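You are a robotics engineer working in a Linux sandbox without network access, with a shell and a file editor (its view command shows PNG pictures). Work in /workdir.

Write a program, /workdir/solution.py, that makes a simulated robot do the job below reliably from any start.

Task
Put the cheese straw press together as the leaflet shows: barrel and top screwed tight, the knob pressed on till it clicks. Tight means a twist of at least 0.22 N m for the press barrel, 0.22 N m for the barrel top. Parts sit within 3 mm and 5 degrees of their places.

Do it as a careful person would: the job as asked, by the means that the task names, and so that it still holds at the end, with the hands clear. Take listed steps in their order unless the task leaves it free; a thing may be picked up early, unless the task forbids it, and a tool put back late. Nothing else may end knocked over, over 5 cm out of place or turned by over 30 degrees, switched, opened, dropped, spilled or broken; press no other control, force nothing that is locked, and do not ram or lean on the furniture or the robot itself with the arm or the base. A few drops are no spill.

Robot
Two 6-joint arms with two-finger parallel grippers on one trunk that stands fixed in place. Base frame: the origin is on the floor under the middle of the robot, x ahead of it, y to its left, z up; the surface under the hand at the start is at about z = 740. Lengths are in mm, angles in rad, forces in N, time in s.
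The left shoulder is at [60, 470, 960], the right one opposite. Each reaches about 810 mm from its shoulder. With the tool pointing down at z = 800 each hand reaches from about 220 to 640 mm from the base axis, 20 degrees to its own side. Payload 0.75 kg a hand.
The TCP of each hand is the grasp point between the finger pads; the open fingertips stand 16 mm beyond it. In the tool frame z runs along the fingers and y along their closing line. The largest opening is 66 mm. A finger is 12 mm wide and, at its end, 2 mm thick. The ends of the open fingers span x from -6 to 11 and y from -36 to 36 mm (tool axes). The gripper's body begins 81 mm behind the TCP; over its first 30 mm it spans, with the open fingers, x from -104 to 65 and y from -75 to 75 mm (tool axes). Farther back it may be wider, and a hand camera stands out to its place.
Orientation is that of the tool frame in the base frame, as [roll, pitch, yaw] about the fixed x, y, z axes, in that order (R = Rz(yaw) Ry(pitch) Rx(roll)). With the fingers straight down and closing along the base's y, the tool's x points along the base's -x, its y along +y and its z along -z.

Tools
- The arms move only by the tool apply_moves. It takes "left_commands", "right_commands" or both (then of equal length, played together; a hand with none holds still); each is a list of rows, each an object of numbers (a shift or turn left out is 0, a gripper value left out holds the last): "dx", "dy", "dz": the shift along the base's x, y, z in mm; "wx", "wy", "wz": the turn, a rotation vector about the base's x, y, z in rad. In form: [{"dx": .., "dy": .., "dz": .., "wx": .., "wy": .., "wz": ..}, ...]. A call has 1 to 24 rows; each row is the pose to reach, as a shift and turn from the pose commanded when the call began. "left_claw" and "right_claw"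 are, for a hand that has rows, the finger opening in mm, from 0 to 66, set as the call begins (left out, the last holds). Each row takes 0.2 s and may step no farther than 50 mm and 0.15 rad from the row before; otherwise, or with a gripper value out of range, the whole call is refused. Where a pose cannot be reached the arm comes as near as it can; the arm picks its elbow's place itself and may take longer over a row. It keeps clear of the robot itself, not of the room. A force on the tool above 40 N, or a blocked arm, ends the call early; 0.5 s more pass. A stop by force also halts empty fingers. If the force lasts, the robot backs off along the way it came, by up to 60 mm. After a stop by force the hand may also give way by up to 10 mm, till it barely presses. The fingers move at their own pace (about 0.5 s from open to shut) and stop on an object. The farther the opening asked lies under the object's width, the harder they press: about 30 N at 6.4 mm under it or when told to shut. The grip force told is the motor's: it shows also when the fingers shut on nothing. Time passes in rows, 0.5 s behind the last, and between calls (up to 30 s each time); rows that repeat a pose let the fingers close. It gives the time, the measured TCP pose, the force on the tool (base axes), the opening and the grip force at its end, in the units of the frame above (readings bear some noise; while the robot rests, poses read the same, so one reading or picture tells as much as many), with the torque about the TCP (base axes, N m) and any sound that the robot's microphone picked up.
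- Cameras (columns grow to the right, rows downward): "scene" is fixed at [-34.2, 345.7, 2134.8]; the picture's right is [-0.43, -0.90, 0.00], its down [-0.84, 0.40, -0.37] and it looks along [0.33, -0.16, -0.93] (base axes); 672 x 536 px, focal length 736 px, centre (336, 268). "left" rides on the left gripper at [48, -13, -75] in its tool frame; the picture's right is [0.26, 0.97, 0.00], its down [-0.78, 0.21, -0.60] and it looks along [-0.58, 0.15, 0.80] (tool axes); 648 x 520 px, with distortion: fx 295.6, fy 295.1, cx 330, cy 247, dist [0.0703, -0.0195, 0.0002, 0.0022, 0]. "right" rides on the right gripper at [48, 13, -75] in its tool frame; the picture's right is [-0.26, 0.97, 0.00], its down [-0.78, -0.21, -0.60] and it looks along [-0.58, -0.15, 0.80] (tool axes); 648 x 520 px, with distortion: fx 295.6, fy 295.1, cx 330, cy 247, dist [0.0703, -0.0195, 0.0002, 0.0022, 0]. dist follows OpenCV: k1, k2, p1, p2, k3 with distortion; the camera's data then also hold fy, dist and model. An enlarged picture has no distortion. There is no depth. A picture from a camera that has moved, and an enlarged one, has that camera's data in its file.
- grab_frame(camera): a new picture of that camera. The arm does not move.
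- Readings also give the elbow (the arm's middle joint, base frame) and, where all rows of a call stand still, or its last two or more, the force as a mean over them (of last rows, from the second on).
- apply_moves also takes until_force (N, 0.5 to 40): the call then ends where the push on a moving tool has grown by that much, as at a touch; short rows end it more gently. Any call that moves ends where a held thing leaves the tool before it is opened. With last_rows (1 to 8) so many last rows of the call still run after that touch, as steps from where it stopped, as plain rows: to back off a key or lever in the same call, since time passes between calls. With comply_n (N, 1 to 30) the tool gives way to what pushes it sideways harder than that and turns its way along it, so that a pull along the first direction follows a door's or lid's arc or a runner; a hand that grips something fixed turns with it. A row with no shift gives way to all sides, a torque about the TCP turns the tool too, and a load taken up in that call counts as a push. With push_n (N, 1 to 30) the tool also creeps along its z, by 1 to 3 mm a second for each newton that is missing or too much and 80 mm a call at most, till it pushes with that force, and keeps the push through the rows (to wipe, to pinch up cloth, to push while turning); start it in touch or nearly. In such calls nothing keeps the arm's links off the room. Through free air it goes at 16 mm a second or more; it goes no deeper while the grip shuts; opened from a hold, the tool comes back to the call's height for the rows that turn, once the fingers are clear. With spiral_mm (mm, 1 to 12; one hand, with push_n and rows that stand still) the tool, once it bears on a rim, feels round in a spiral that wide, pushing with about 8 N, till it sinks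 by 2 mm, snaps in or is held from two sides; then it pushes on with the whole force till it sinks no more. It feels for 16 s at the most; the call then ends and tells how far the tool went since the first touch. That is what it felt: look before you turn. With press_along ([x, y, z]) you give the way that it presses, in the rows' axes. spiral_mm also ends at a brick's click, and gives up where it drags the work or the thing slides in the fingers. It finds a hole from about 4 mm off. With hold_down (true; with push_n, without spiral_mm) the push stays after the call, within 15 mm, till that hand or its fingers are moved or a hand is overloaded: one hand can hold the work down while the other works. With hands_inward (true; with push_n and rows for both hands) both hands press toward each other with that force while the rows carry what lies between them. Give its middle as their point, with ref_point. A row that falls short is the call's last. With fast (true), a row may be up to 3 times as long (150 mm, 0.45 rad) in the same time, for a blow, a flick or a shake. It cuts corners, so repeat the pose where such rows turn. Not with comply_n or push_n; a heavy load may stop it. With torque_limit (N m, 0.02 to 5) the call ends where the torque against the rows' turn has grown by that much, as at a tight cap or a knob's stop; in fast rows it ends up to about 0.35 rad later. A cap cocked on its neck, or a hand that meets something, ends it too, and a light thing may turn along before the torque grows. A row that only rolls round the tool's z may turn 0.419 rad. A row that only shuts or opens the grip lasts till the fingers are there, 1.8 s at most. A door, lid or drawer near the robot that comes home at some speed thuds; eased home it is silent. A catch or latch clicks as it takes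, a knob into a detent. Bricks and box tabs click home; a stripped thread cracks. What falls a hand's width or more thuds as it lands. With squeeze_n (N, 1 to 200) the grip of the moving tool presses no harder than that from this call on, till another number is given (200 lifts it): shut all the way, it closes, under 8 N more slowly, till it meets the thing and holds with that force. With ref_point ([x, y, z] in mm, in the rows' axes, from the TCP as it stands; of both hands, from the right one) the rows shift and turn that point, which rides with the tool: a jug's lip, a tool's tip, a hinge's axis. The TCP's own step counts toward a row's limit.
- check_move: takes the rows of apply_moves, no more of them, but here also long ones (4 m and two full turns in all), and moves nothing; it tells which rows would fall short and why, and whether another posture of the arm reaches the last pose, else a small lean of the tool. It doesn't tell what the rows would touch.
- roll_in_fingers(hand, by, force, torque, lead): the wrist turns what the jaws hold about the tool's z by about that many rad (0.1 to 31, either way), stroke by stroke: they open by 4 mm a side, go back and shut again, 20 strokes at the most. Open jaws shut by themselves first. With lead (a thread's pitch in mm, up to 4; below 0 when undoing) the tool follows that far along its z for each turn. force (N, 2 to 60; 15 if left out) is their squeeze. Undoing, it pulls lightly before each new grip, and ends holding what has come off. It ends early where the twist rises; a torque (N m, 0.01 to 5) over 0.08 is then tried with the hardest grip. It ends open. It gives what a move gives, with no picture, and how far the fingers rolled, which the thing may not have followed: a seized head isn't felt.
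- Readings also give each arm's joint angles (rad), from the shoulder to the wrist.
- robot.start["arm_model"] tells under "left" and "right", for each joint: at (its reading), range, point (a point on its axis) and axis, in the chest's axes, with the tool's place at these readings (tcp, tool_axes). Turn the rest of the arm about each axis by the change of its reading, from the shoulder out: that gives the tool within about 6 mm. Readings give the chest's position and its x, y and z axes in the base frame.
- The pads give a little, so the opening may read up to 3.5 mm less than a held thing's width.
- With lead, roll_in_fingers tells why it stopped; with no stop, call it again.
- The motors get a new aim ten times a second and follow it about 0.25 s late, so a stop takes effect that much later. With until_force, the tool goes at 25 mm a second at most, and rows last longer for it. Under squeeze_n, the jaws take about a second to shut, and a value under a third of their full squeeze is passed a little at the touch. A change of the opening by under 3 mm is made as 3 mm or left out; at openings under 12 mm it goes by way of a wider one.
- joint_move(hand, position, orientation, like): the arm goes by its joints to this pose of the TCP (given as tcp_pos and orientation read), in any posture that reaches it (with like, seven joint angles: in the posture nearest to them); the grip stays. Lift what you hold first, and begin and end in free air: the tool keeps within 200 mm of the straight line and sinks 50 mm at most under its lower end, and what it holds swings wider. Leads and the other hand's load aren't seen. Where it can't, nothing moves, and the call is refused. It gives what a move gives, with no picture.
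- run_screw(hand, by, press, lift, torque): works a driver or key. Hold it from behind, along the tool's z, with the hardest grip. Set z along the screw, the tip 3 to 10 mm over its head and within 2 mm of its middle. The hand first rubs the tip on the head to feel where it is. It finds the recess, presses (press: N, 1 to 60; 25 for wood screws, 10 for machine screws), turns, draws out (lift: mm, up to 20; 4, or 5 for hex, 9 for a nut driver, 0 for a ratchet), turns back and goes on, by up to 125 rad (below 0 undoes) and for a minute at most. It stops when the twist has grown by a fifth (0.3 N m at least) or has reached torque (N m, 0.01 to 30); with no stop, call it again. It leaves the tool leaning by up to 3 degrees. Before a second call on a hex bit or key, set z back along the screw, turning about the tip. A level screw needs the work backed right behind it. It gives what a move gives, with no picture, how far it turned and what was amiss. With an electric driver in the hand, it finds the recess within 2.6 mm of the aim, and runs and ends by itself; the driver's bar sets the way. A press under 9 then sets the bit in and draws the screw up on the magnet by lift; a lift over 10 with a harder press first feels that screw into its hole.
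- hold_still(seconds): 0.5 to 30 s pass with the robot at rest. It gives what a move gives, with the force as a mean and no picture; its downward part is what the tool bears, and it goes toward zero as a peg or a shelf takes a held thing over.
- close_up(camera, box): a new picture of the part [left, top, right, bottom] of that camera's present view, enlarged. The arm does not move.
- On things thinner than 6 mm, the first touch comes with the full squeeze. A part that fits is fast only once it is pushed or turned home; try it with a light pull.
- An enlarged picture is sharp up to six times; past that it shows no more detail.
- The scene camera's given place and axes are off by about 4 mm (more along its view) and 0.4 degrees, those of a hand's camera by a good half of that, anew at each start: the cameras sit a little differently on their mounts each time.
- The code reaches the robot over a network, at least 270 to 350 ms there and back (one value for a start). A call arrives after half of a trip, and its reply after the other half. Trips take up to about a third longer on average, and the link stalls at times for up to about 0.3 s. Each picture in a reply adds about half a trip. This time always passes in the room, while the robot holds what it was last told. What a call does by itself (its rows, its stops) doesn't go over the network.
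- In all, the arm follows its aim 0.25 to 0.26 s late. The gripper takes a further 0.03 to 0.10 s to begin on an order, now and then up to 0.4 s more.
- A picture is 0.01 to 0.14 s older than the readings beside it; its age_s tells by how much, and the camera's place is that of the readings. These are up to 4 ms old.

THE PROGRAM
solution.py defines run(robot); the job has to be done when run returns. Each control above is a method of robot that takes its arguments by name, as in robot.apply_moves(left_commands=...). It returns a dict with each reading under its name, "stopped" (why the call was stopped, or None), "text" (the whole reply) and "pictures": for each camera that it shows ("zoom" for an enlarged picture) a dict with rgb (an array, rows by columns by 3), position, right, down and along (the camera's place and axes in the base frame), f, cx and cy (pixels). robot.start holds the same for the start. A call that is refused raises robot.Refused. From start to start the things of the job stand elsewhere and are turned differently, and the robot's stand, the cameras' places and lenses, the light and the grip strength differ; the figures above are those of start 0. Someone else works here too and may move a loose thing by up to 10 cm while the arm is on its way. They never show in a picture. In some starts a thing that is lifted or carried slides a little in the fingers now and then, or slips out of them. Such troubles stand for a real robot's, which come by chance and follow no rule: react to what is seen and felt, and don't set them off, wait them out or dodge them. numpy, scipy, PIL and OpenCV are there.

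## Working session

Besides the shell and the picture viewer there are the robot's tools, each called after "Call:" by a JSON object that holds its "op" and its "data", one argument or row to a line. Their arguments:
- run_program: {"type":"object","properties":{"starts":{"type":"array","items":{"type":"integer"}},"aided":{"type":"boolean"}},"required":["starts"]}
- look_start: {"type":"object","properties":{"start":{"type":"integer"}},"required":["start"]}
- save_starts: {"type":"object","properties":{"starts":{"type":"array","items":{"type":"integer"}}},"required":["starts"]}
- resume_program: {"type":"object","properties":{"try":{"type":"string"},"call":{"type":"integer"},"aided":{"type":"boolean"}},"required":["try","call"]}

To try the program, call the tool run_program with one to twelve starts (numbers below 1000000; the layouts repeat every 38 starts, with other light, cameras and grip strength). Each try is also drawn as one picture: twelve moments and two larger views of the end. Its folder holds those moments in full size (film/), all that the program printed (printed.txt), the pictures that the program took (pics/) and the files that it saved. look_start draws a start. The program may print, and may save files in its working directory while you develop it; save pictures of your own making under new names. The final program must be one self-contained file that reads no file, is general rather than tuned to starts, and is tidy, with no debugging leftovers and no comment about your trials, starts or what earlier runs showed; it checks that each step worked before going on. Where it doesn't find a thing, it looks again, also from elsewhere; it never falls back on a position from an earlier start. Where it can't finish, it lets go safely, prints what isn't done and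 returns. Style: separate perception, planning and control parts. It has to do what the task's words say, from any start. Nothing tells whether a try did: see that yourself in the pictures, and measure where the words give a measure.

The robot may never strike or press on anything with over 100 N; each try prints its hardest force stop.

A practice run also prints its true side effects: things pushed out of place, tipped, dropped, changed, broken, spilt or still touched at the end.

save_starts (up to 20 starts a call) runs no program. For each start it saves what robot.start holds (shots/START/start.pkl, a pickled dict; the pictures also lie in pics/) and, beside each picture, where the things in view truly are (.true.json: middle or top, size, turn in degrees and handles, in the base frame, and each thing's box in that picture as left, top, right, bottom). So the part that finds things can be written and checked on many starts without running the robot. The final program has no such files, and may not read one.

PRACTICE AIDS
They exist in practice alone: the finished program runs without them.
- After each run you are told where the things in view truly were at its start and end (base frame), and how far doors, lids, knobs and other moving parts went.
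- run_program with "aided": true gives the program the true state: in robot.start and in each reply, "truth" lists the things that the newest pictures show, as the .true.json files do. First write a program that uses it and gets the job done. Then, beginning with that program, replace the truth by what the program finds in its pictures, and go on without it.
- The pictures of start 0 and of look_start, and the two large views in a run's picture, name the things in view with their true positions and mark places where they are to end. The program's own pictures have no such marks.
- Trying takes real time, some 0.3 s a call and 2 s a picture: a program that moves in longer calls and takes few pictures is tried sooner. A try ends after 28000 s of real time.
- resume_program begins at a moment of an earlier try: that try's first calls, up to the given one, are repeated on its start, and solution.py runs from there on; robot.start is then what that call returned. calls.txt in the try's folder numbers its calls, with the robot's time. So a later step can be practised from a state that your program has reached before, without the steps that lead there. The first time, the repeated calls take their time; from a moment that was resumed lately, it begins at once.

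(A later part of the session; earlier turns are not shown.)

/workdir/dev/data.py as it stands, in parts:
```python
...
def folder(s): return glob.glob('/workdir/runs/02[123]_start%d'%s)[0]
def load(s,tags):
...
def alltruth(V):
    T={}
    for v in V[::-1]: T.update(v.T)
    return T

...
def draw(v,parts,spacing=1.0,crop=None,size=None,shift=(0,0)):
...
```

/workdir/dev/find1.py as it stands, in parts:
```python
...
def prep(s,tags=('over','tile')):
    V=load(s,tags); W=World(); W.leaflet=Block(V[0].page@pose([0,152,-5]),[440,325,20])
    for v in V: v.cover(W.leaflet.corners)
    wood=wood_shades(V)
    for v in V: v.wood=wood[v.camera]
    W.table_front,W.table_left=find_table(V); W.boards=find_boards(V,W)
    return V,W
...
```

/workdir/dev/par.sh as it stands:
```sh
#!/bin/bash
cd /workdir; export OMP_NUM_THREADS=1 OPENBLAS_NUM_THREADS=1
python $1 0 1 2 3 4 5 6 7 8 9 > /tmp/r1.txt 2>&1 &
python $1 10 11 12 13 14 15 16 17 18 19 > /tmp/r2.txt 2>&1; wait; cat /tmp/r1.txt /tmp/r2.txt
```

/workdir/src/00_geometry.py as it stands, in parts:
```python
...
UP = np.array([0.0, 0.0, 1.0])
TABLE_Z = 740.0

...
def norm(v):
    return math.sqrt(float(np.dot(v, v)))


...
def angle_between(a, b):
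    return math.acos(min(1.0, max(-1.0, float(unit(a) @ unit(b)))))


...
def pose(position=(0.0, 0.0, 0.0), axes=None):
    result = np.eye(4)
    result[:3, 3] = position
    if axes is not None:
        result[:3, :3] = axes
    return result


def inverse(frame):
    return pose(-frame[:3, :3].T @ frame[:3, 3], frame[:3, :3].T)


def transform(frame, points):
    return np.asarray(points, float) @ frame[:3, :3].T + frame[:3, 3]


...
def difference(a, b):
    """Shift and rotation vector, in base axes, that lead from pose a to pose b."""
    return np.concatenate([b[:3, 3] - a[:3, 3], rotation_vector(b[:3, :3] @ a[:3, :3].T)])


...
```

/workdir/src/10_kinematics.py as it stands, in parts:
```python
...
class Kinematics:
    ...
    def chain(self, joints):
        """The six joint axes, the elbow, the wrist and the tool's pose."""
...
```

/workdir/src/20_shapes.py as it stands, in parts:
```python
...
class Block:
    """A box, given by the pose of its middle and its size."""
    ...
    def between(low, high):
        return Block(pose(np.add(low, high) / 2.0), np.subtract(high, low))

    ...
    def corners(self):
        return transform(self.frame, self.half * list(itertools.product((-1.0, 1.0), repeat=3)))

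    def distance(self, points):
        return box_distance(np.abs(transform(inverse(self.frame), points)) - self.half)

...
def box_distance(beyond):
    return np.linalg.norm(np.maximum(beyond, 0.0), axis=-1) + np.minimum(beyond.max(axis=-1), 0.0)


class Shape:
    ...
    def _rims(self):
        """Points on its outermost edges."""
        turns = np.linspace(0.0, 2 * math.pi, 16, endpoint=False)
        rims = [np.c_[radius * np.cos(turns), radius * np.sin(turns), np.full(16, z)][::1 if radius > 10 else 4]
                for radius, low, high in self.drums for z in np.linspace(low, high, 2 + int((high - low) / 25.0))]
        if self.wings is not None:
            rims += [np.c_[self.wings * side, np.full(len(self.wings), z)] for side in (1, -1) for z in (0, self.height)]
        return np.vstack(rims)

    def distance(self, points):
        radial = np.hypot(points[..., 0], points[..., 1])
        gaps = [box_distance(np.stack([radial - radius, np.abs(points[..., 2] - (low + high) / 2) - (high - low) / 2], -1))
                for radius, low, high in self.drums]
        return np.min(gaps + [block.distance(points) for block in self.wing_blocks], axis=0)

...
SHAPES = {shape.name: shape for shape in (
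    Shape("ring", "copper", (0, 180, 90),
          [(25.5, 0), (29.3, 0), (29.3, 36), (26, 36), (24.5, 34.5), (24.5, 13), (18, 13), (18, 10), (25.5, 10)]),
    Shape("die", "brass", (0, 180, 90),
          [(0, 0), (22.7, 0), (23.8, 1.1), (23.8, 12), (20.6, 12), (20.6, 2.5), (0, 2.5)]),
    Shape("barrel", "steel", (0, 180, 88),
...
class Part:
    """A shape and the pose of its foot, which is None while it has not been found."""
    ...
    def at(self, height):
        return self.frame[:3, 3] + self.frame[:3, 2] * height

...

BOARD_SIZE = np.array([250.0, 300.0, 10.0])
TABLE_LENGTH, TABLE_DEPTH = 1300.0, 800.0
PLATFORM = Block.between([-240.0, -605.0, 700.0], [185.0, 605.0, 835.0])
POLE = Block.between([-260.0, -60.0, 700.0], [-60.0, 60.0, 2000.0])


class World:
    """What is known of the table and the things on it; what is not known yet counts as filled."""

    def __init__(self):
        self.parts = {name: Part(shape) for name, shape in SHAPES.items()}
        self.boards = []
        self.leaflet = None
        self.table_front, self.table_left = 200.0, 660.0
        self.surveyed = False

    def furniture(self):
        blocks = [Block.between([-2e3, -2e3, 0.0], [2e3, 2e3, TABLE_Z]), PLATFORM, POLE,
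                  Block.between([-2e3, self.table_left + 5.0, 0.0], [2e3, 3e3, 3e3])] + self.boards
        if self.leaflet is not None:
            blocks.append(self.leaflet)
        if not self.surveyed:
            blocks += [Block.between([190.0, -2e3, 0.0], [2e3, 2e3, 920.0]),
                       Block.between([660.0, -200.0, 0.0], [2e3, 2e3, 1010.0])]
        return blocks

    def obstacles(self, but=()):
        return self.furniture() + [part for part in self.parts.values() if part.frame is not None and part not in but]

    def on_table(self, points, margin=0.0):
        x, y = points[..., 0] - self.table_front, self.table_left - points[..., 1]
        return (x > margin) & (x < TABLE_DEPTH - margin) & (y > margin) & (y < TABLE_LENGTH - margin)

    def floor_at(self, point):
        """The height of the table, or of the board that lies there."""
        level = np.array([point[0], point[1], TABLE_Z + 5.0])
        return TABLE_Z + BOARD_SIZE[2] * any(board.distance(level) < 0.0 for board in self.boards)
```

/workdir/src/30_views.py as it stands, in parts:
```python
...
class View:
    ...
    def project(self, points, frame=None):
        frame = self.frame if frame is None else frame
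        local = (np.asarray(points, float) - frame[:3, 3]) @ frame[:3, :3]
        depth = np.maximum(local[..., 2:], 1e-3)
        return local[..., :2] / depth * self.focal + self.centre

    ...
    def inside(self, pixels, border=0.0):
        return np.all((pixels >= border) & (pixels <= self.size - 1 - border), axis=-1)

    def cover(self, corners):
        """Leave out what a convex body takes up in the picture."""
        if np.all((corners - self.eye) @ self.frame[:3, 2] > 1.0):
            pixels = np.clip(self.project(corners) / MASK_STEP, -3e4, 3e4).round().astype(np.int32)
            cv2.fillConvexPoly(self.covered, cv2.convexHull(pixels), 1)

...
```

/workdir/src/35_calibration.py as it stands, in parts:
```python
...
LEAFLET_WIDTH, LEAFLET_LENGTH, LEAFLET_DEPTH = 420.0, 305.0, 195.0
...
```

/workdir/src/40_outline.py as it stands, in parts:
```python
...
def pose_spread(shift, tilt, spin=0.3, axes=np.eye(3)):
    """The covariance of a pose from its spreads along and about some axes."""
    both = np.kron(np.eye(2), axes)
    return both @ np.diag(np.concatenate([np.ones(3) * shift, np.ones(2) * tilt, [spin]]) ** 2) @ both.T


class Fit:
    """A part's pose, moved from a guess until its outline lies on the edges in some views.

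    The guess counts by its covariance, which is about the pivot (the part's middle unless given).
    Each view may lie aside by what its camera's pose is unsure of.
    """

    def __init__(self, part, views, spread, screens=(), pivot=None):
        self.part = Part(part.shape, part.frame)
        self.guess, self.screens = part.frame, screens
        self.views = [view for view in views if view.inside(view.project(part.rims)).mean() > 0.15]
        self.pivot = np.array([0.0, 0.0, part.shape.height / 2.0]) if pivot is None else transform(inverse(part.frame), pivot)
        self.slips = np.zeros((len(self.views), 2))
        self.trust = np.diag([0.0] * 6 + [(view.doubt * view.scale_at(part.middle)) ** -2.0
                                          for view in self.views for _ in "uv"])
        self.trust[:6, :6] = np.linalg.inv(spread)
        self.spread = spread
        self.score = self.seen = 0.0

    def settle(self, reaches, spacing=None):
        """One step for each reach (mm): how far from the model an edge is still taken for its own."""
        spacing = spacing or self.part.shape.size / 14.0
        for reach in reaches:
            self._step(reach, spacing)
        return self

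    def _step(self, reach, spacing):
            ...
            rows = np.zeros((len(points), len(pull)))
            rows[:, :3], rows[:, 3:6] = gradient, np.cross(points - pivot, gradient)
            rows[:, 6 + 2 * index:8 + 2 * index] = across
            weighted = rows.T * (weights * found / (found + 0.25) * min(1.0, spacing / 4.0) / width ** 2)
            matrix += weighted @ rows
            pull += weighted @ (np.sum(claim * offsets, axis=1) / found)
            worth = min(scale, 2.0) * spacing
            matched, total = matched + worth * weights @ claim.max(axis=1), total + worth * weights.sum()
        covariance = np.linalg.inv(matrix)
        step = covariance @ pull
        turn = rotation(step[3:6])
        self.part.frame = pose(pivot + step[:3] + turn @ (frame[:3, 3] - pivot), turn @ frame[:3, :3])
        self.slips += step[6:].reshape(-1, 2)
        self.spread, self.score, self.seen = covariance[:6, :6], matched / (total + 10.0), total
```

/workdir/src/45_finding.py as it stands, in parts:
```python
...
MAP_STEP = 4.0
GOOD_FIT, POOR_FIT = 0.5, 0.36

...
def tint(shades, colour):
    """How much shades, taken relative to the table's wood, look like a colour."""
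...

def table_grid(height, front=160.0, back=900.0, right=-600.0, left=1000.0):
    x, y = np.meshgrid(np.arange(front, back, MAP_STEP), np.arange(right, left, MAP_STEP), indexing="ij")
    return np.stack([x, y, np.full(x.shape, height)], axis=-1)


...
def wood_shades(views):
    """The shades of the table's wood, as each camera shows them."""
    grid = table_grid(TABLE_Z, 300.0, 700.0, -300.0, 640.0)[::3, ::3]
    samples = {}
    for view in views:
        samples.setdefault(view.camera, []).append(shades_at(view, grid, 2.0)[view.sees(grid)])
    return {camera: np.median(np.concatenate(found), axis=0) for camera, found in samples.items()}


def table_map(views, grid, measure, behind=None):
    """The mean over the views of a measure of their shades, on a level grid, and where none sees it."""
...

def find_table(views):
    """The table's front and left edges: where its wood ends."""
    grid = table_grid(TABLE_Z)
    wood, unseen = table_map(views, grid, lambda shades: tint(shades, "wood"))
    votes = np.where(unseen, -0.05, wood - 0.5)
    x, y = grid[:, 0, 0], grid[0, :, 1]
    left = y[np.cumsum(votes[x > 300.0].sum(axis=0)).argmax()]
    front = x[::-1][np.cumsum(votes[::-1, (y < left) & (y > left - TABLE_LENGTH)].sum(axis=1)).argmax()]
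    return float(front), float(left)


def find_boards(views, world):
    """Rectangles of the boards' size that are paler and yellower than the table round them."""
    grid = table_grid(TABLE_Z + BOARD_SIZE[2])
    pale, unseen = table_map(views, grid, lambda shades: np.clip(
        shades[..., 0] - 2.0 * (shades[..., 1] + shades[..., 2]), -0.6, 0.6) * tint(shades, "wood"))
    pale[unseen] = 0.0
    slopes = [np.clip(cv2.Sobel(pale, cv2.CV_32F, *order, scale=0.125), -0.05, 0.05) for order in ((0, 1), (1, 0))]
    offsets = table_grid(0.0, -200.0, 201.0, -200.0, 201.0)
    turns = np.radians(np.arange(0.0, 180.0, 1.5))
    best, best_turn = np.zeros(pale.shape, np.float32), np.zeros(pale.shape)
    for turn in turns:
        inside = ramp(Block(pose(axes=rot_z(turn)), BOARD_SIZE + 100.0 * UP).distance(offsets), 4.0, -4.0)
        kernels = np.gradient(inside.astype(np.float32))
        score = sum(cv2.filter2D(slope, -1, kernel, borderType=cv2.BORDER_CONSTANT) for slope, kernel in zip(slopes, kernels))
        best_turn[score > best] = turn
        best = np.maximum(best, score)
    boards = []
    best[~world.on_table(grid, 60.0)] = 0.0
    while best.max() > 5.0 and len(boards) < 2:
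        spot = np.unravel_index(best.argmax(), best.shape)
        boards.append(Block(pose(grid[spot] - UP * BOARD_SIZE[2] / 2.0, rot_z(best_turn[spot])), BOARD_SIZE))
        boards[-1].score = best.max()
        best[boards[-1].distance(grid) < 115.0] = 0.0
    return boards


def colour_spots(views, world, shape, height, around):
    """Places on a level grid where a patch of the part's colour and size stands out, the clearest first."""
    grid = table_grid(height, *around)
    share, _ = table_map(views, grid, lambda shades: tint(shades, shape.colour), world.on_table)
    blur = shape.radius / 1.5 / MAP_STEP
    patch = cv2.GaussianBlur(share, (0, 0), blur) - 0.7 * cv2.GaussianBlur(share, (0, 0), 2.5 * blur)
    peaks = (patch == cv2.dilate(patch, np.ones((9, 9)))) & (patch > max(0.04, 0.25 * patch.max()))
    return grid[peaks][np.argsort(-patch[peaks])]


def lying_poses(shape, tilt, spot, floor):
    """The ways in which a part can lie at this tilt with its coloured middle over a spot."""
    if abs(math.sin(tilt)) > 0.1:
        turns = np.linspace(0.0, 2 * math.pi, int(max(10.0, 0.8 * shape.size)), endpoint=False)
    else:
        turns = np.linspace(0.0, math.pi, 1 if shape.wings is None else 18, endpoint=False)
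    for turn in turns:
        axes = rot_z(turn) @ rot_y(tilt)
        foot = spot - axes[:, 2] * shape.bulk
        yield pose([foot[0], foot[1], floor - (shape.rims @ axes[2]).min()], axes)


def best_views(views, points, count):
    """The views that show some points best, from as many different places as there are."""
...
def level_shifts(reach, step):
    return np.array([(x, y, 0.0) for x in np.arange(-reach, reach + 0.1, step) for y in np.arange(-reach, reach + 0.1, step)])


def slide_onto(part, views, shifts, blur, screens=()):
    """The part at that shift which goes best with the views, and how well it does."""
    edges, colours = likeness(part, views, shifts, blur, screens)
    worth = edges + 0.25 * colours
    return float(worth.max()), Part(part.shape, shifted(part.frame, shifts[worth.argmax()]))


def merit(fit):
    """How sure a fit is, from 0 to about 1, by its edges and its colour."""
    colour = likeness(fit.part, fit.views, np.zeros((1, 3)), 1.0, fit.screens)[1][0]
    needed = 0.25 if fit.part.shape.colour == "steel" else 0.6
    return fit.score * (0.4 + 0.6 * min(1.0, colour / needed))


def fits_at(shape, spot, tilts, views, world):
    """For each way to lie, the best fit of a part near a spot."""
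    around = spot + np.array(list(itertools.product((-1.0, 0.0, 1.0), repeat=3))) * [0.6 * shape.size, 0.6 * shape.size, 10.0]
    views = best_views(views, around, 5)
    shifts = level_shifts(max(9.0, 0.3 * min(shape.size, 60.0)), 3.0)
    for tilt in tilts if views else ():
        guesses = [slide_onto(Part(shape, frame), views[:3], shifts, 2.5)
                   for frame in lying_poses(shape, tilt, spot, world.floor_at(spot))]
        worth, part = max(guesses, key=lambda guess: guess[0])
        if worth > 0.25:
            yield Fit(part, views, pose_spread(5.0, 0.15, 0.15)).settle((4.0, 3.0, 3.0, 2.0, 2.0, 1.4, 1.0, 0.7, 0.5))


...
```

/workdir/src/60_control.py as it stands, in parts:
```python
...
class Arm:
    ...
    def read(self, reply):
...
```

View /workdir/pics/a.png

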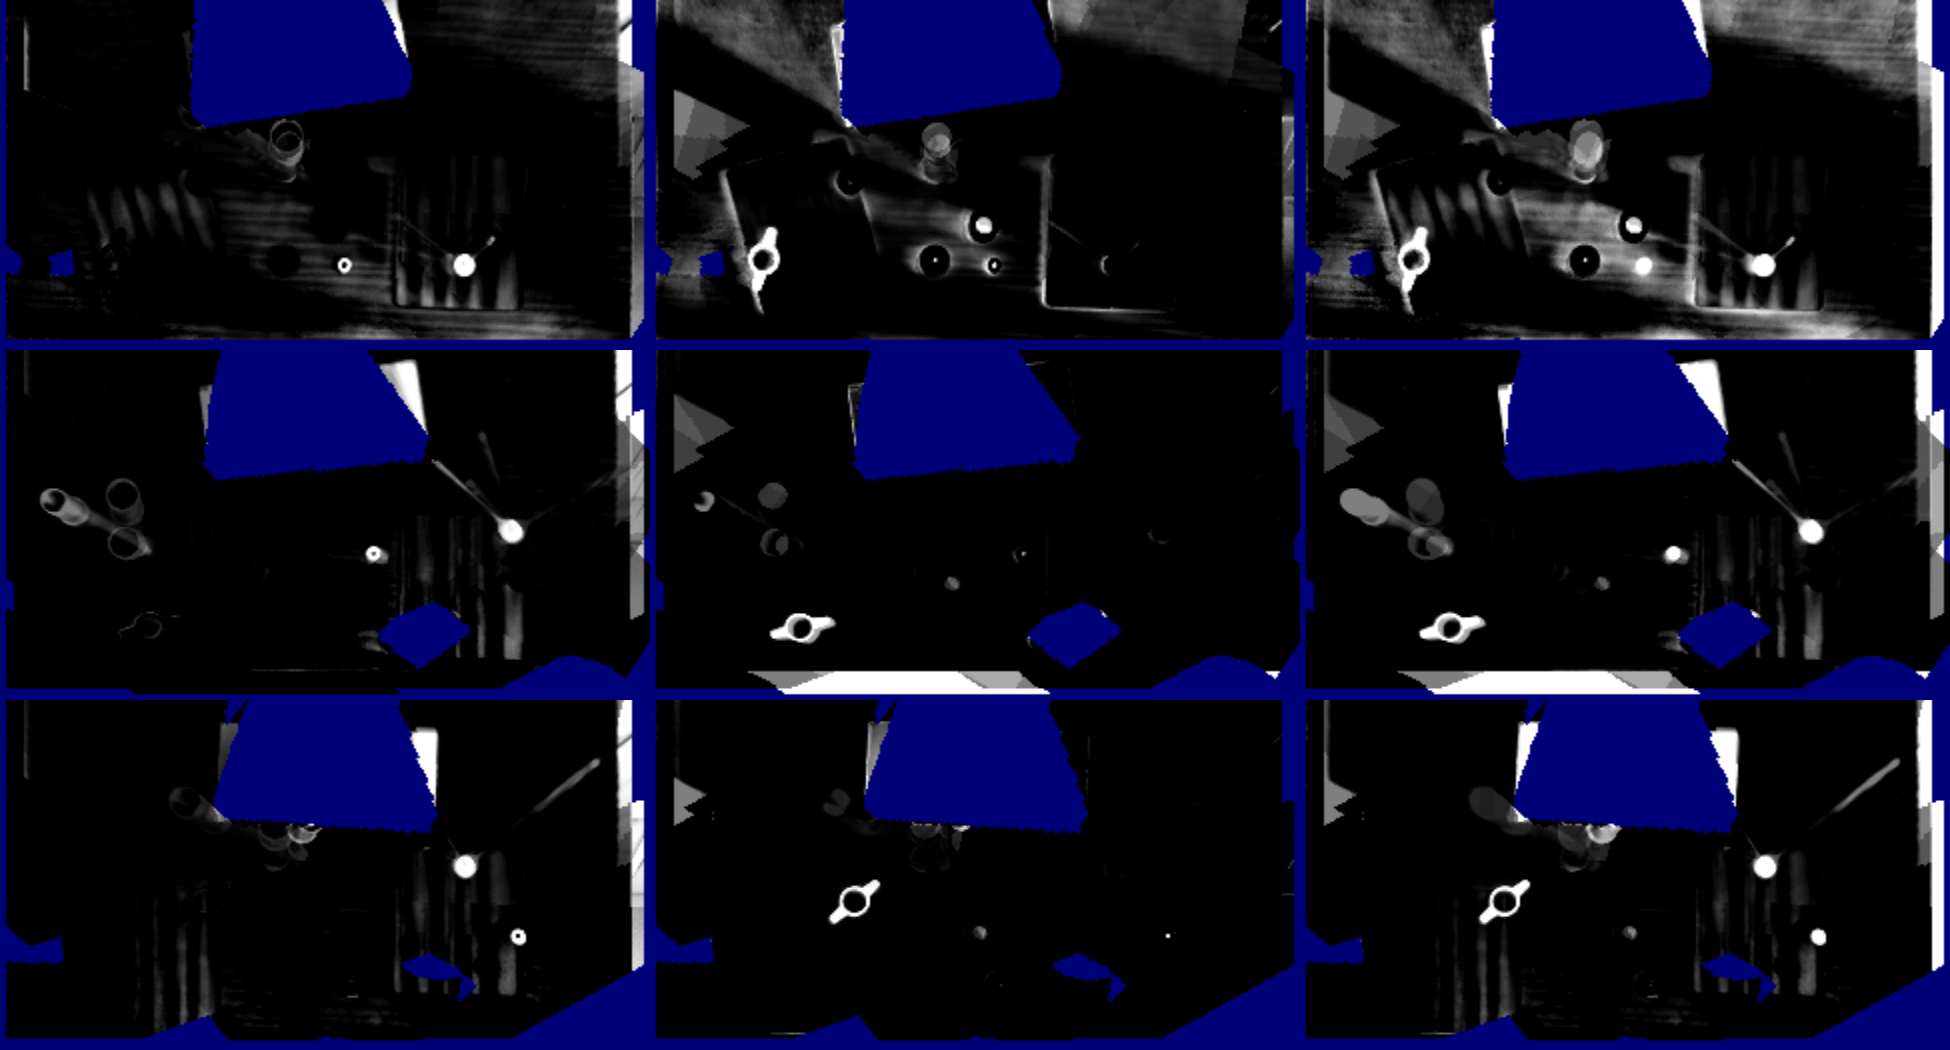

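```bash
cd /workdir; cat > /tmp/m.py <<'E'
import sys; sys.path.insert(0,'/workdir/dev')
from find1 import *
ims=[]
for s in (0,6,15):
    V,W=prep(s); print(s,W.table_left,[ (k,t['centre'],t['size']) for k,t in alltruth(V).items() if k not in SHAPES])
    Vs=load(s,('scene','over'))
    for v in (Vs[0],Vs[1]):
        im=v.rgb.copy()
        for y in (W.table_left,W.table_left-1300,W.table_left-1200):
            for p in v.project(np.array([[x,y,740] for x in range(200,1000,25)])):
                if v.inside(p): cv2.circle(im,tuple(p.round().astype(int)),1,(0,255,0),-1)
        ims.append(cv2.resize(im,(640,512)))
cv2.imwrite('/workdir/pics/a.png',np.vstack([np.hstack(ims[0::2]),np.hstack(ims[1::2])])[...,::-1])
E
python /tmp/m.py
```

```text
0 824.0 [('board0', [450.0, -100.0, 745.0], [250.0, 300.0, 10.0]), ('board1', [459.0, 514.0, 745.0], [250.0, 300.0, 10.0]), ('leaflet', [800.0, 235.0, 873.0], [420.0, 193.0, 265.0])]
6 916.0 [('board1', [410.0, 591.0, 745.0], [250.0, 300.0, 10.0]), ('board0', [437.0, -9.0, 745.0], [250.0, 300.0, 10.0]), ('leaflet', [745.0, 255.0, 873.0], [420.0, 193.0, 265.0])]
15 676.0 [('board0', [483.0, -221.0, 745.0], [250.0, 300.0, 10.0]), ('board1', [426.0, 340.0, 745.0], [250.0, 300.0, 10.0]), ('leaflet', [817.0, 30.0, 873.0], [420.0, 193.0, 265.0])]
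```

View /workdir/pics/a.png

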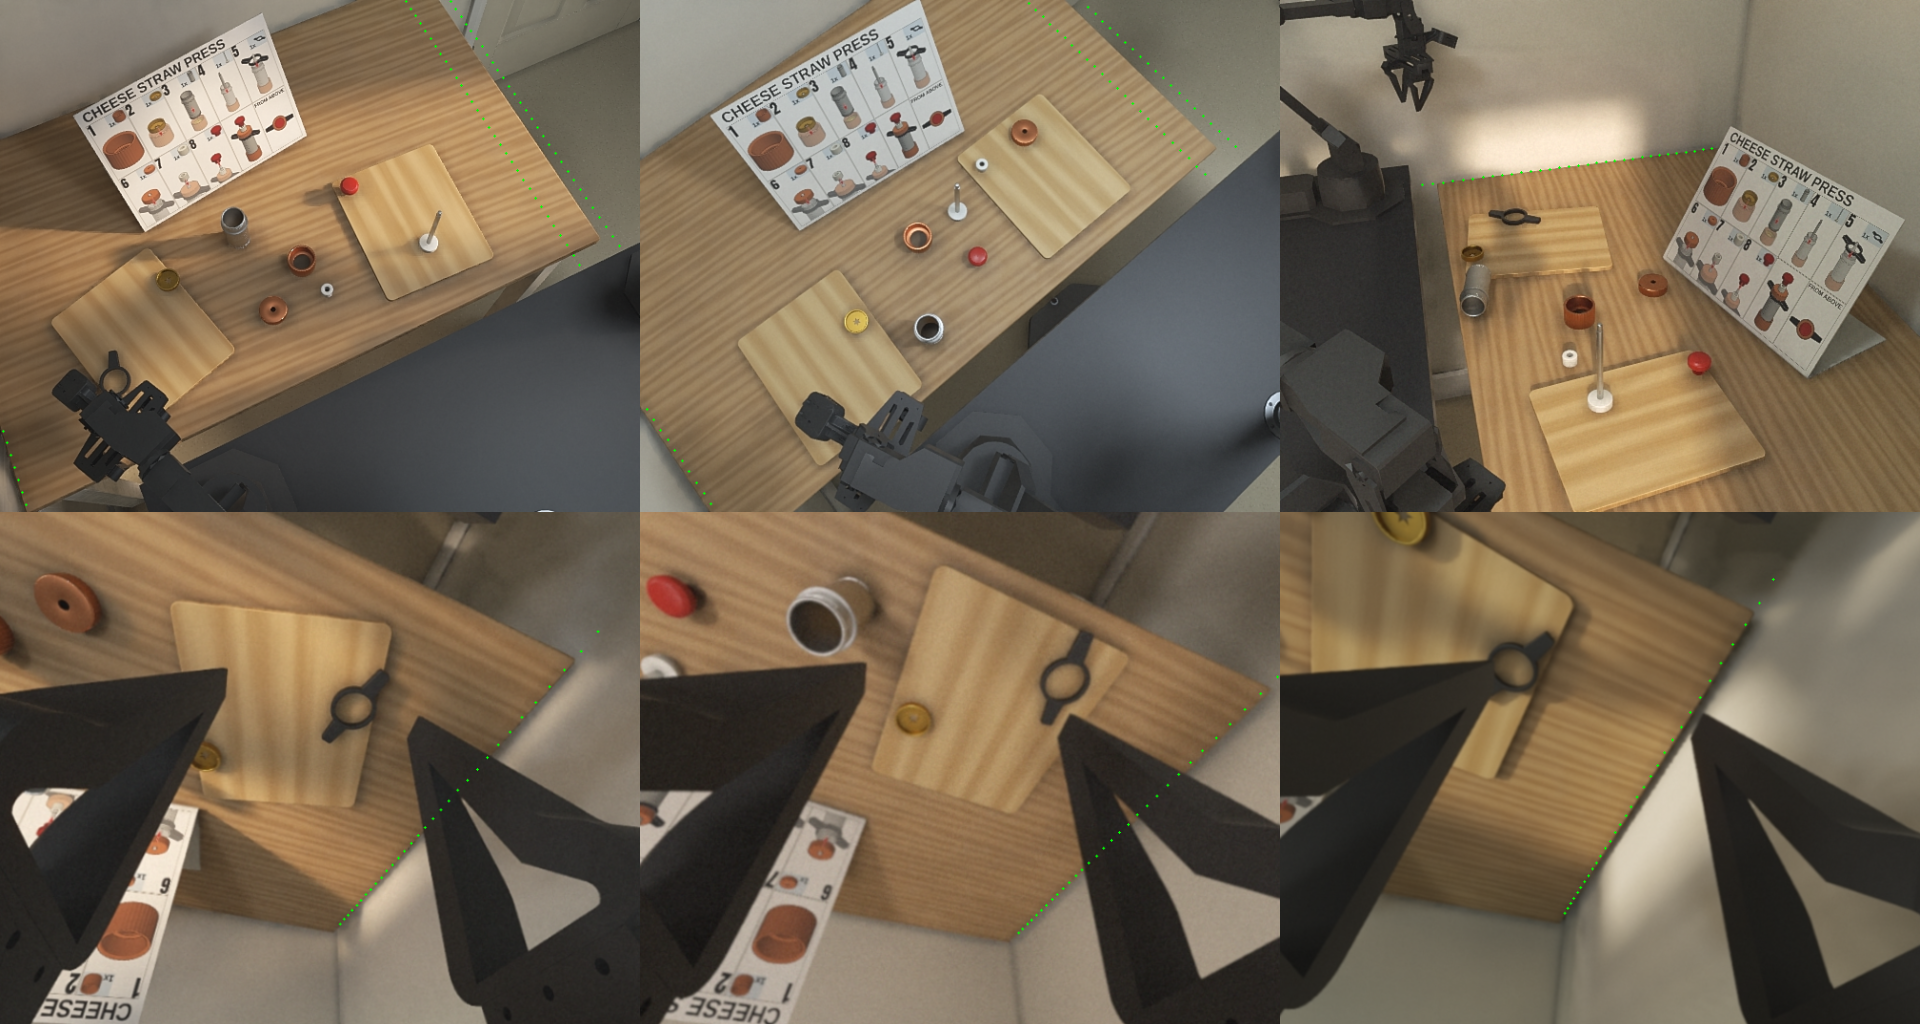

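```bash
cd /workdir; python - <<'E'
def sub(p,a,b,n=1):
    s=open(p).read(); assert a in s,(p,a); open(p,'w').write(s.replace(a,b) if n==0 else s.replace(a,b,n))
sub('src/00_geometry.py','TABLE_Z = 740.0','TABLE_Z = 739.0')
p='src/20_shapes.py'
sub(p,'''        turns = np.linspace(0.0, 2 * math.pi, 16, endpoint=False)
        rims = [np.c_[radius * np.cos(turns), radius * np.sin(turns), np.full(16, z)][::1 if radius > 10 else 4]
                for radius, low, high in self.drums for z in np.linspace(low, high, 2 + int((high - low) / 25.0))]
''','''        turns = np.linspace(0.0, 2 * math.pi, 24, endpoint=False)
        outer = self.corners[(self.normals[:, 0] > 0.2) | (np.roll(self.normals[:, 0], 1) > 0.2)]
        outer = np.vstack([np.linspace(a, b, 1 + int(norm(b - a) / 25.0), endpoint=False)
                           for a, b in zip(outer, outer[1:])] + [outer[-1]])
        rims = [np.c_[radius * np.cos(turns), radius * np.sin(turns), np.full(24, z)][::1 if radius > 10 else 6]
                for radius, z in outer]
''')
s=open(p).read(); i=s.index('BOARD_SIZE = ')
s=s[:i]+'''BOARD_SIZE = np.array([250.0, 300.0, 10.0])
PLATFORM = Block.between([-240.0, -605.0, 700.0], [185.0, 605.0, 835.0])
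POLE = Block.between([-260.0, -60.0, 700.0], [-60.0, 60.0, 2000.0])


class World:
    """What is known of the table and the things on it; what is not known yet counts as filled."""

    def __init__(self):
        self.parts = {name: Part(shape) for name, shape in SHAPES.items()}
        self.boards = []
        self.leaflet = Block.between([660.0, -200.0, 0.0], [2e3, 2e3, 1010.0])
        self.table_low, self.table_high = np.array([190.0, -600.0]), np.array([1000.0, 660.0])

    def obstacles(self, but=()):
        floor = Block.between([-2e3, -2e3, 0.0], [2e3, 2e3, TABLE_Z])
        wall = Block.between([-2e3, self.table_high[1] + 5.0, 0.0], [2e3, 3e3, 3e3])
        things = [part if part.frame is not None else
                  Block.between([190.0, -2e3, 0.0], [2e3, 2e3, TABLE_Z + 15.0 + part.shape.height])
                  for part in self.parts.values() if part not in but]
        return [floor, wall, PLATFORM, POLE, self.leaflet] + self.boards + things

    def on_table(self, points, margin=0.0):
        return np.all((points[..., :2] > self.table_low + margin) & (points[..., :2] < self.table_high - margin), axis=-1)

    def board_gap(self, points):
        """How far points lie from the nearest board, seen from above; below zero on it."""
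        return np.min([np.full(np.shape(points)[:-1], 1e3)] + [
            box_distance((np.abs(transform(inverse(board.frame), points)) - board.half)[..., :2])
            for board in self.boards], axis=0)

    def floors(self, point, length):
        """The heights, of the table or a board, on which a thing of this length may rest near a point."""
        gap = self.board_gap(point)
        return [TABLE_Z] * bool(gap > -length) + [TABLE_Z + BOARD_SIZE[2]] * bool(gap < 12.0)


'''
open(p,'w').write(s)
p='src/40_outline.py'
sub(p,'''    Each view may lie aside by what its camera's pose is unsure of.
''','''    Each view may lie aside by what its camera's pose is unsure of.  With a floor, the part's lowest
    point stays at that height.
''')
sub(p,'screens=(), pivot=None):','screens=(), pivot=None, floor=None):')
sub(p,'self.guess, self.screens = part.frame, screens','self.guess, self.screens, self.floor = part.frame, screens, floor')
sub(p,'''        covariance = np.linalg.inv(matrix)
''','''        if self.floor is not None:
            lowest = min(self.part.rims, key=lambda point: point[2])
            row = np.concatenate([UP, np.cross(lowest - pivot, UP), 0.0 * self.slips.ravel()])
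            matrix, pull = matrix + np.outer(row, row) / 0.5, pull + row * (self.floor - lowest[2]) / 0.5
        covariance = np.linalg.inv(matrix)
''')
p='src/45_finding.py'
sub(p,'''def table_grid(height, front=160.0, back=900.0, right=-600.0, left=1000.0):
    x, y = np.meshgrid(np.arange(front, back, MAP_STEP), np.arange(right, left, MAP_STEP), indexing="ij")
''','''def table_grid(height, low=(160.0, -700.0), high=(900.0, 1000.0), step=MAP_STEP):
    x, y = np.meshgrid(np.arange(low[0], high[0], step), np.arange(low[1], high[1], step), indexing="ij")
''')
sub(p,'table_grid(TABLE_Z, 300.0, 700.0, -300.0, 640.0)[::3, ::3]','table_grid(TABLE_Z, (300.0, -300.0), (700.0, 640.0), 12.0)')
sub(p,'table_grid(0.0, -200.0, 201.0, -200.0, 201.0)','table_grid(0.0, (-200.0, -200.0), (201.0, 201.0))')
sub(p,"        boards[-1].score = best.max()\n","")
s=open(p).read(); i=s.index('def find_table'); j=s.index('def find_boards')
s=s[:i]+'''def find_table(views):
    """The near right and far left corners of what there is to use of the table: where its wood ends."""
    grid = table_grid(TABLE_Z)
    wood, unseen = table_map(views, grid, lambda shades: tint(shades, "wood"))
    votes = np.where(unseen, -0.05, wood - 0.5)
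    x, y = grid[:, 0, 0], grid[0, :, 1]
    across = np.cumsum(votes[x > 300.0].sum(axis=0))
    right, left = y[across[y < 0.0].argmin()], y[across.argmax()]
    front = x[np.cumsum(votes[:, (y > right) & (y < left)].sum(axis=1))[x < 400.0].argmin()]
    return np.array([front, right]), np.array([x[-1], left])


'''+s[j:]
i=s.index('def colour_spots'); j=s.index('def lying_poses')
s=s[:i]+'''def colour_spots(views, world, shape, height, area):
    """Places on a level grid where a patch of the part's colour and size stands out, the clearest first."""
    grid = table_grid(height, *area)
    share, _ = table_map(views, grid, lambda shades: tint(shades, shape.colour), lambda behind: world.on_table(behind, 6.0))
    blur = max(shape.radius / 1.5, shape.span / 2.2) / MAP_STEP
    patch = cv2.GaussianBlur(share, (0, 0), blur) - 0.7 * cv2.GaussianBlur(share, (0, 0), 2.5 * blur)
    peaks = (patch == cv2.dilate(patch, np.ones((9, 9)))) & (patch > max(0.03, 0.2 * patch.max()))
    return grid[peaks][np.argsort(-patch[peaks])]


'''+s[j:]
i=s.index('def fits_at')
s=s[:i]+'''def fits_at(shape, spot, tilts, views, world, screens=()):
    """Fits of a part near a spot, from the most promising ways for it to lie."""
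    around = spot + np.array(list(itertools.product((-1.0, 0.0, 1.0), repeat=3))) * [0.6 * shape.size, 0.6 * shape.size, 10.0]
    views = best_views(views, around, 5)
    reach = 9.0 if shape.height < 100.0 and shape.wings is None else 24.0
    shifts = level_shifts(9.0 if shape.name == "plunger" else reach, 3.0)
    for tilt in tilts if views else ():
        guesses = sorted((slide_onto(Part(shape, frame), views[:3], shifts, 2.5, screens) + (floor,)
                          for floor in world.floors(spot, 2.0 * shape.size)
                          for frame in lying_poses(shape, tilt, spot, floor)), key=lambda guess: -guess[0])
        tried = []
        for worth, part, floor in guesses:
            if worth < max(0.25, 0.75 * guesses[0][0]) or len(tried) == 3:
                break
            if all(floor != other or norm(difference(frame, part.frame)[3:]) > 0.5 for frame, other in tried):
                tried.append((part.frame, floor))
                yield Fit(part, views, pose_spread(5.0, 0.15, 0.15), screens, floor=floor).settle(ROUGH_REACHES)


def evidence(fit):
    """Of fits to the same thing, the one that explains the most edges is the true one; most things stand."""
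    return fit.seen ** 0.3 * (merit(fit) - 0.25) * (1.2 if fit.part.tilt < 0.4 else 1.0)


def overlaps(part, others):
    core = np.array([part.at(part.shape.bulk)])
    return any(other.distance(core)[0] < 0.0 for other in others)


def find_parts(names, views, world, area=None):
    """The best fit for each of the named parts that the views show, no two in one place."""
    area = area or (world.table_low - 20.0, world.table_high)
    taken = [part for part in world.parts.values() if part.frame is not None and part.name not in names]
    found = []
    for shape in (SHAPES[name] for name in names):
        searches = [[(spot, tilts) for spot in colour_spots(views, world, shape, TABLE_Z + height, area)[:6]]
                    for height, tilts in ([(100.0, shape.rests[:2]), (28.0, shape.rests)] if shape.name == "barrel"
                                          else [(17.0, shape.rests)])]
        for spot, tilts in filter(None, itertools.chain(*itertools.zip_longest(*searches))):
            fits = [fit for fit in fits_at(shape, spot, tilts, views, world) if not overlaps(fit.part, taken)]
            found += sorted(fits, key=evidence)[-1:]
            if fits and merit(found[-1]) > GOOD_FIT:
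                break
    result = {}
    for fit in sorted(found, key=merit, reverse=True):
        if fit.part.name not in result and merit(fit) > POOR_FIT and not overlaps(fit.part, taken):
            result[fit.part.name] = fit
            taken.append(fit.part)
    return result
'''
s=s.replace("GOOD_FIT, POOR_FIT = 0.5, 0.36","GOOD_FIT, POOR_FIT = 0.55, 0.38\nROUGH_REACHES = (4.0, 4.0, 3.0, 3.0, 2.0, 2.0, 1.4, 1.0, 0.7, 0.5)")
open(p,'w').write(s)
p='src/35_calibration.py'
s=open(p).read().rstrip()+'''


def leaflet_corners(page):
    """The corners of the page and of its stand, with a little to spare."""
    back = np.cross(UP, page[:3, 0])
    side, foot = page[:3, 0] * (LEAFLET_WIDTH / 2.0 + 12.0), page[:3, 3]
    cut = [foot - 6.0 * back, foot + (LEAFLET_DEPTH + 15.0) * back, foot + (LEAFLET_LENGTH + 10.0) * page[:3, 1]]
    return np.array([point + sign * side for point in cut for sign in (-1.0, 1.0)])


'''
open(p,'w').write(s)
E
cat > dev/find1.py <<'E'
from data import *
def prep(s,tags=('over','tile')):
    V=load(s,tags); W=World(); W.leaflet=Block(V[0].page@pose([0,152,-100]),[440,325,210])
    for v in V: v.cover(leaflet_corners(v.page))
    wood=wood_shades(V)
    for v in V: v.wood=wood[v.camera]
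    W.table_low,W.table_high=find_table(V); W.boards=find_boards(V,W)
    return V,W
if __name__=='__main__':
  for s in map(int,sys.argv[1:]):
    t=time.time(); V,W=prep(s); T=alltruth(V); F=pickle.load(open(folder(s)+'/fits.pkl','rb')); g=np.median([o[2] for o in F.values()],0)
    t1=time.time(); R=find_parts(list(SHAPES),V,W); out=[]
    for n in SHAPES:
        p=Part(SHAPES[n],F[n][0])
        def err(f):
            a=math.degrees(angle_between(f.part.frame[:3,2],p.frame[:3,2])); return norm(f.part.middle-p.middle),min(a,180-a) if n in('collar','yoke') else a
        if n not in R: out.append(n+' MISSING'); continue
        d,a=err(R[n]); out.append('%s %.2f'%(n[:4],merit(R[n]))+(' !!%.0fmm %.0fd'%(d,a) if d>3 or a>5 else ''))
    print(s,W.table_low,W.table_high[1],'|',' '.join(out),'%.0f+%.0fs'%(t1-t,time.time()-t1),flush=True)
E
time dev/par.sh dev/find1.py
```

```text
0 [ 232. -452.] 824.0 | ring 0.63 die 0.64 barr 0.57 plun 0.68 yoke 0.63 top 0.63 coll 0.72 knob 0.68 2+8s
1 [ 232. -500.] 776.0 | ring 0.65 die 0.63 barr 0.58 plun 0.54 yoke 0.75 top 0.65 coll 0.71 !!10mm 1d knob 0.59 2+8s
2 [ 284. -456.] 824.0 | ring 0.65 die 0.62 barr 0.55 plun 0.63 yoke 0.69 top 0.65 coll 0.66 knob 0.65 2+14s
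3 [ 188. -452.] 824.0 | ring 0.69 die 0.70 barr 0.60 plun 0.53 yoke 0.67 top MISSING coll 0.67 knob 0.66 2+11s
4 [ 224. -400.] 876.0 | ring 0.66 die 0.68 barr 0.63 plun 0.62 yoke 0.68 top 0.70 coll 0.67 knob 0.61 2+7s
5 [ 200. -504.] 772.0 | ring 0.62 die 0.61 barr 0.58 plun 0.68 !!13mm 0d yoke 0.66 top 0.62 coll 0.69 knob 0.64 2+7s
6 [ 224. -356.] 916.0 | ring 0.63 die 0.58 !!8mm 7d barr 0.62 plun 0.60 yoke 0.63 !!8mm 3d top 0.64 coll 0.66 knob 0.66 1+9s
7 [ 272. -448.] 828.0 | ring 0.65 die 0.60 barr 0.58 plun 0.59 yoke 0.66 top 0.68 coll 0.65 knob 0.62 2+8s
8 [ 188. -504.] 772.0 | ring 0.56 die 0.60 barr 0.57 plunger MISSING yoke 0.64 top 0.64 coll 0.74 knob 0.77 !!10mm 3d 1+8s
9 [ 240. -504.] 772.0 | ring 0.65 die 0.66 barr 0.62 plun 0.64 yoke 0.62 top 0.69 !!7mm 1d coll 0.71 knob 0.69 2+8s
10 [ 232. -452.] 824.0 | ring 0.66 die 0.57 barr 0.52 plun 0.67 yoke 0.59 top 0.63 coll 0.69 knob 0.58 2+14s
11 [ 236. -552.] 724.0 | ring 0.66 die 0.47 barr 0.59 plun 0.66 yoke 0.66 top 0.65 coll 0.71 knob 0.67 1+8s
12 [ 188. -552.] 724.0 | ring 0.68 die 0.67 barr 0.62 plun 0.60 yoke 0.68 top 0.68 coll 0.70 knob 0.69 2+9s
13 [ 240. -404.] 872.0 | ring 0.67 die 0.68 barr 0.60 plunger MISSING yoke 0.68 top 0.70 coll 0.66 knob 0.70 2+9s
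14 [ 236. -452.] 828.0 | ring 0.68 die 0.55 !!3mm 7d barr 0.63 plun 0.65 yoke 0.71 top 0.71 coll 0.62 knob 0.66 2+8s
15 [ 232. -596.] 676.0 | ring 0.64 die 0.63 !!3mm 0d barr 0.44 !!10mm 1d plun 0.63 yoke 0.64 top 0.61 coll 0.70 knob 0.60 2+16s
16 [ 192. -556.] 720.0 | ring 0.67 die 0.68 barr 0.60 plun 0.60 yoke 0.51 top 0.67 coll 0.60 knob 0.77 !!12mm 1d 2+8s
17 [ 188. -348.] 928.0 | ring 0.67 die 0.63 barr 0.49 plun 0.68 yoke 0.60 top 0.66 coll 0.60 knob 0.66 1+10s
18 [ 236. -508.] 772.0 | ring 0.66 die 0.68 barr 0.59 plun 0.58 yoke 0.70 top 0.68 coll 0.66 knob 0.69 2+8s
19 [ 188. -452.] 828.0 | ring 0.69 die 0.68 barr 0.54 plun 0.51 yoke 0.67 top 0.70 coll 0.61 knob 0.66 2+15s
real	2m0.806s
user	3m44.574s
sys	0m0.766s
```

```bash
cd /workdir; cat > dev/find2.py <<'E'
from find1 import *
ims=[];lab=[]
for a in sys.argv[1:]:
    s,n=a.split(':'); s=int(s); V,W=prep(s); T=alltruth(V); F=pickle.load(open(folder(s)+'/fits.pkl','rb')); p=Part(SHAPES[n],F[n][0]); sh=p.shape
    sp=colour_spots(V,W,sh,TABLE_Z+17,(W.table_low-20,W.table_high)); d=np.linalg.norm((sp-p.at(sh.bulk))[:,:2],axis=1)
    print(a,'true',p.middle,T[n]['centre'],'tilt',T[n]['tilt'],math.degrees(p.tilt),F[n][1],'low',p.rims[:,2].min(),'spots',d.round(0)[:8])
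    fs=list(fits_at(sh,sp[d.argmin()],sh.rests,V,W))
    for f in fs: print('    fit',round(merit(f),2),round(f.score,2),f.part.middle-p.middle,round(math.degrees(f.part.tilt)),round(math.degrees(angle_between(f.part.frame[:3,2],p.frame[:3,2]))),[v.tag for v in f.views],round(evidence(f),2))
    f=max(fs,key=evidence)
    g=Fit(p,f.views,pose_spread(2,.05)).settle((1.4,1,.7,.5)); print('   from truth',g.score,g.part.middle-p.middle)
    for v in f.views[:2]:
        ims.append(draw(v,[f.part],4,crop=(p.middle,sh.size*1.15),size=480)); lab.append('%s %s'%(a,v.camera))
mksheet(ims,4,'/workdir/pics/a.png',lab)
E
python dev/find2.py 8:plunger 13:plunger 15:barrel 11:die
```

```text
8:plunger true [419.35 102.96 770.9 ] [416.0, 105.0, 772.0] tilt 81 80.40227761387551 0.5914857828976219 low 737.4379848283622 spots [  4. 156. 377.  95. 261.]
    fit 0.31 0.31 [  1.54  -1.75 -11.43] 90 9 ['tile', 'over', 'over'] 0.48
   from truth 0.45983660884640515 [-0.15 -0.04  0.19]
13:plunger true [ 387.89 -290.82  749.07] [391.0, -289.0, 753.0] tilt 96 96.20843842475702 0.5190790367971535 low 736.8092229237192 spots [  5. 298. 620.  65. 546. 673.]
    fit 0.32 0.32 [-3.47 -0.04  2.89] 97 1 ['tile', 'over'] 0.62
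   from truth 0.5626125341950953 [0.68 0.26 0.36]
15:barrel true [274.79 168.36 763.77] [275.0, 168.0, 766.0] tilt 88 86.65937166082644 0.5390306024630147 low 736.5536951611144 spots [ 21. 296. 371. 287. 261. 896. 815. 426.]
    fit 0.12 0.12 [ -5.84 -18.75  32.66] 7 94 ['tile', 'over'] -1.48
    fit 0.17 0.17 [ 5.89  5.99 31.1 ] 177 91 ['tile', 'over'] -0.73
    fit 0.52 0.52 [-0.02  0.56  1.41] 87 0 ['tile', 'over'] 2.46
   from truth 0.5076688123339655 [-0.16  0.46  0.14]
11:die true [407.87 197.9  749.76] [406.0, 197.0, 751.0] tilt 13 13.314422751455334 0.6992129266889877 low 738.6959752786457 spots [2.]
    fit 0.47 0.47 [ 0.59 -0.72 -1.24] 10 4 ['tile', 'over', 'over'] 2.07
    fit 0.5 0.5 [ 0.65 -0.54  0.04] 167 175 ['tile', 'over', 'over'] 1.77
    fit 0.21 0.21 [-2.15 -2.78 13.08] 94 105 ['tile', 'over', 'over'] -0.32
    fit 0.21 0.21 [-3.15 -2.95 12.73] 88 76 ['tile', 'over', 'over'] -0.29
    fit 0.26 0.26 [  0.54 -12.23  13.31] 96 83 ['tile', 'over', 'over'] 0.06
   from truth 0.618063123398407 [ 0.16 -0.37 -0.45]
```

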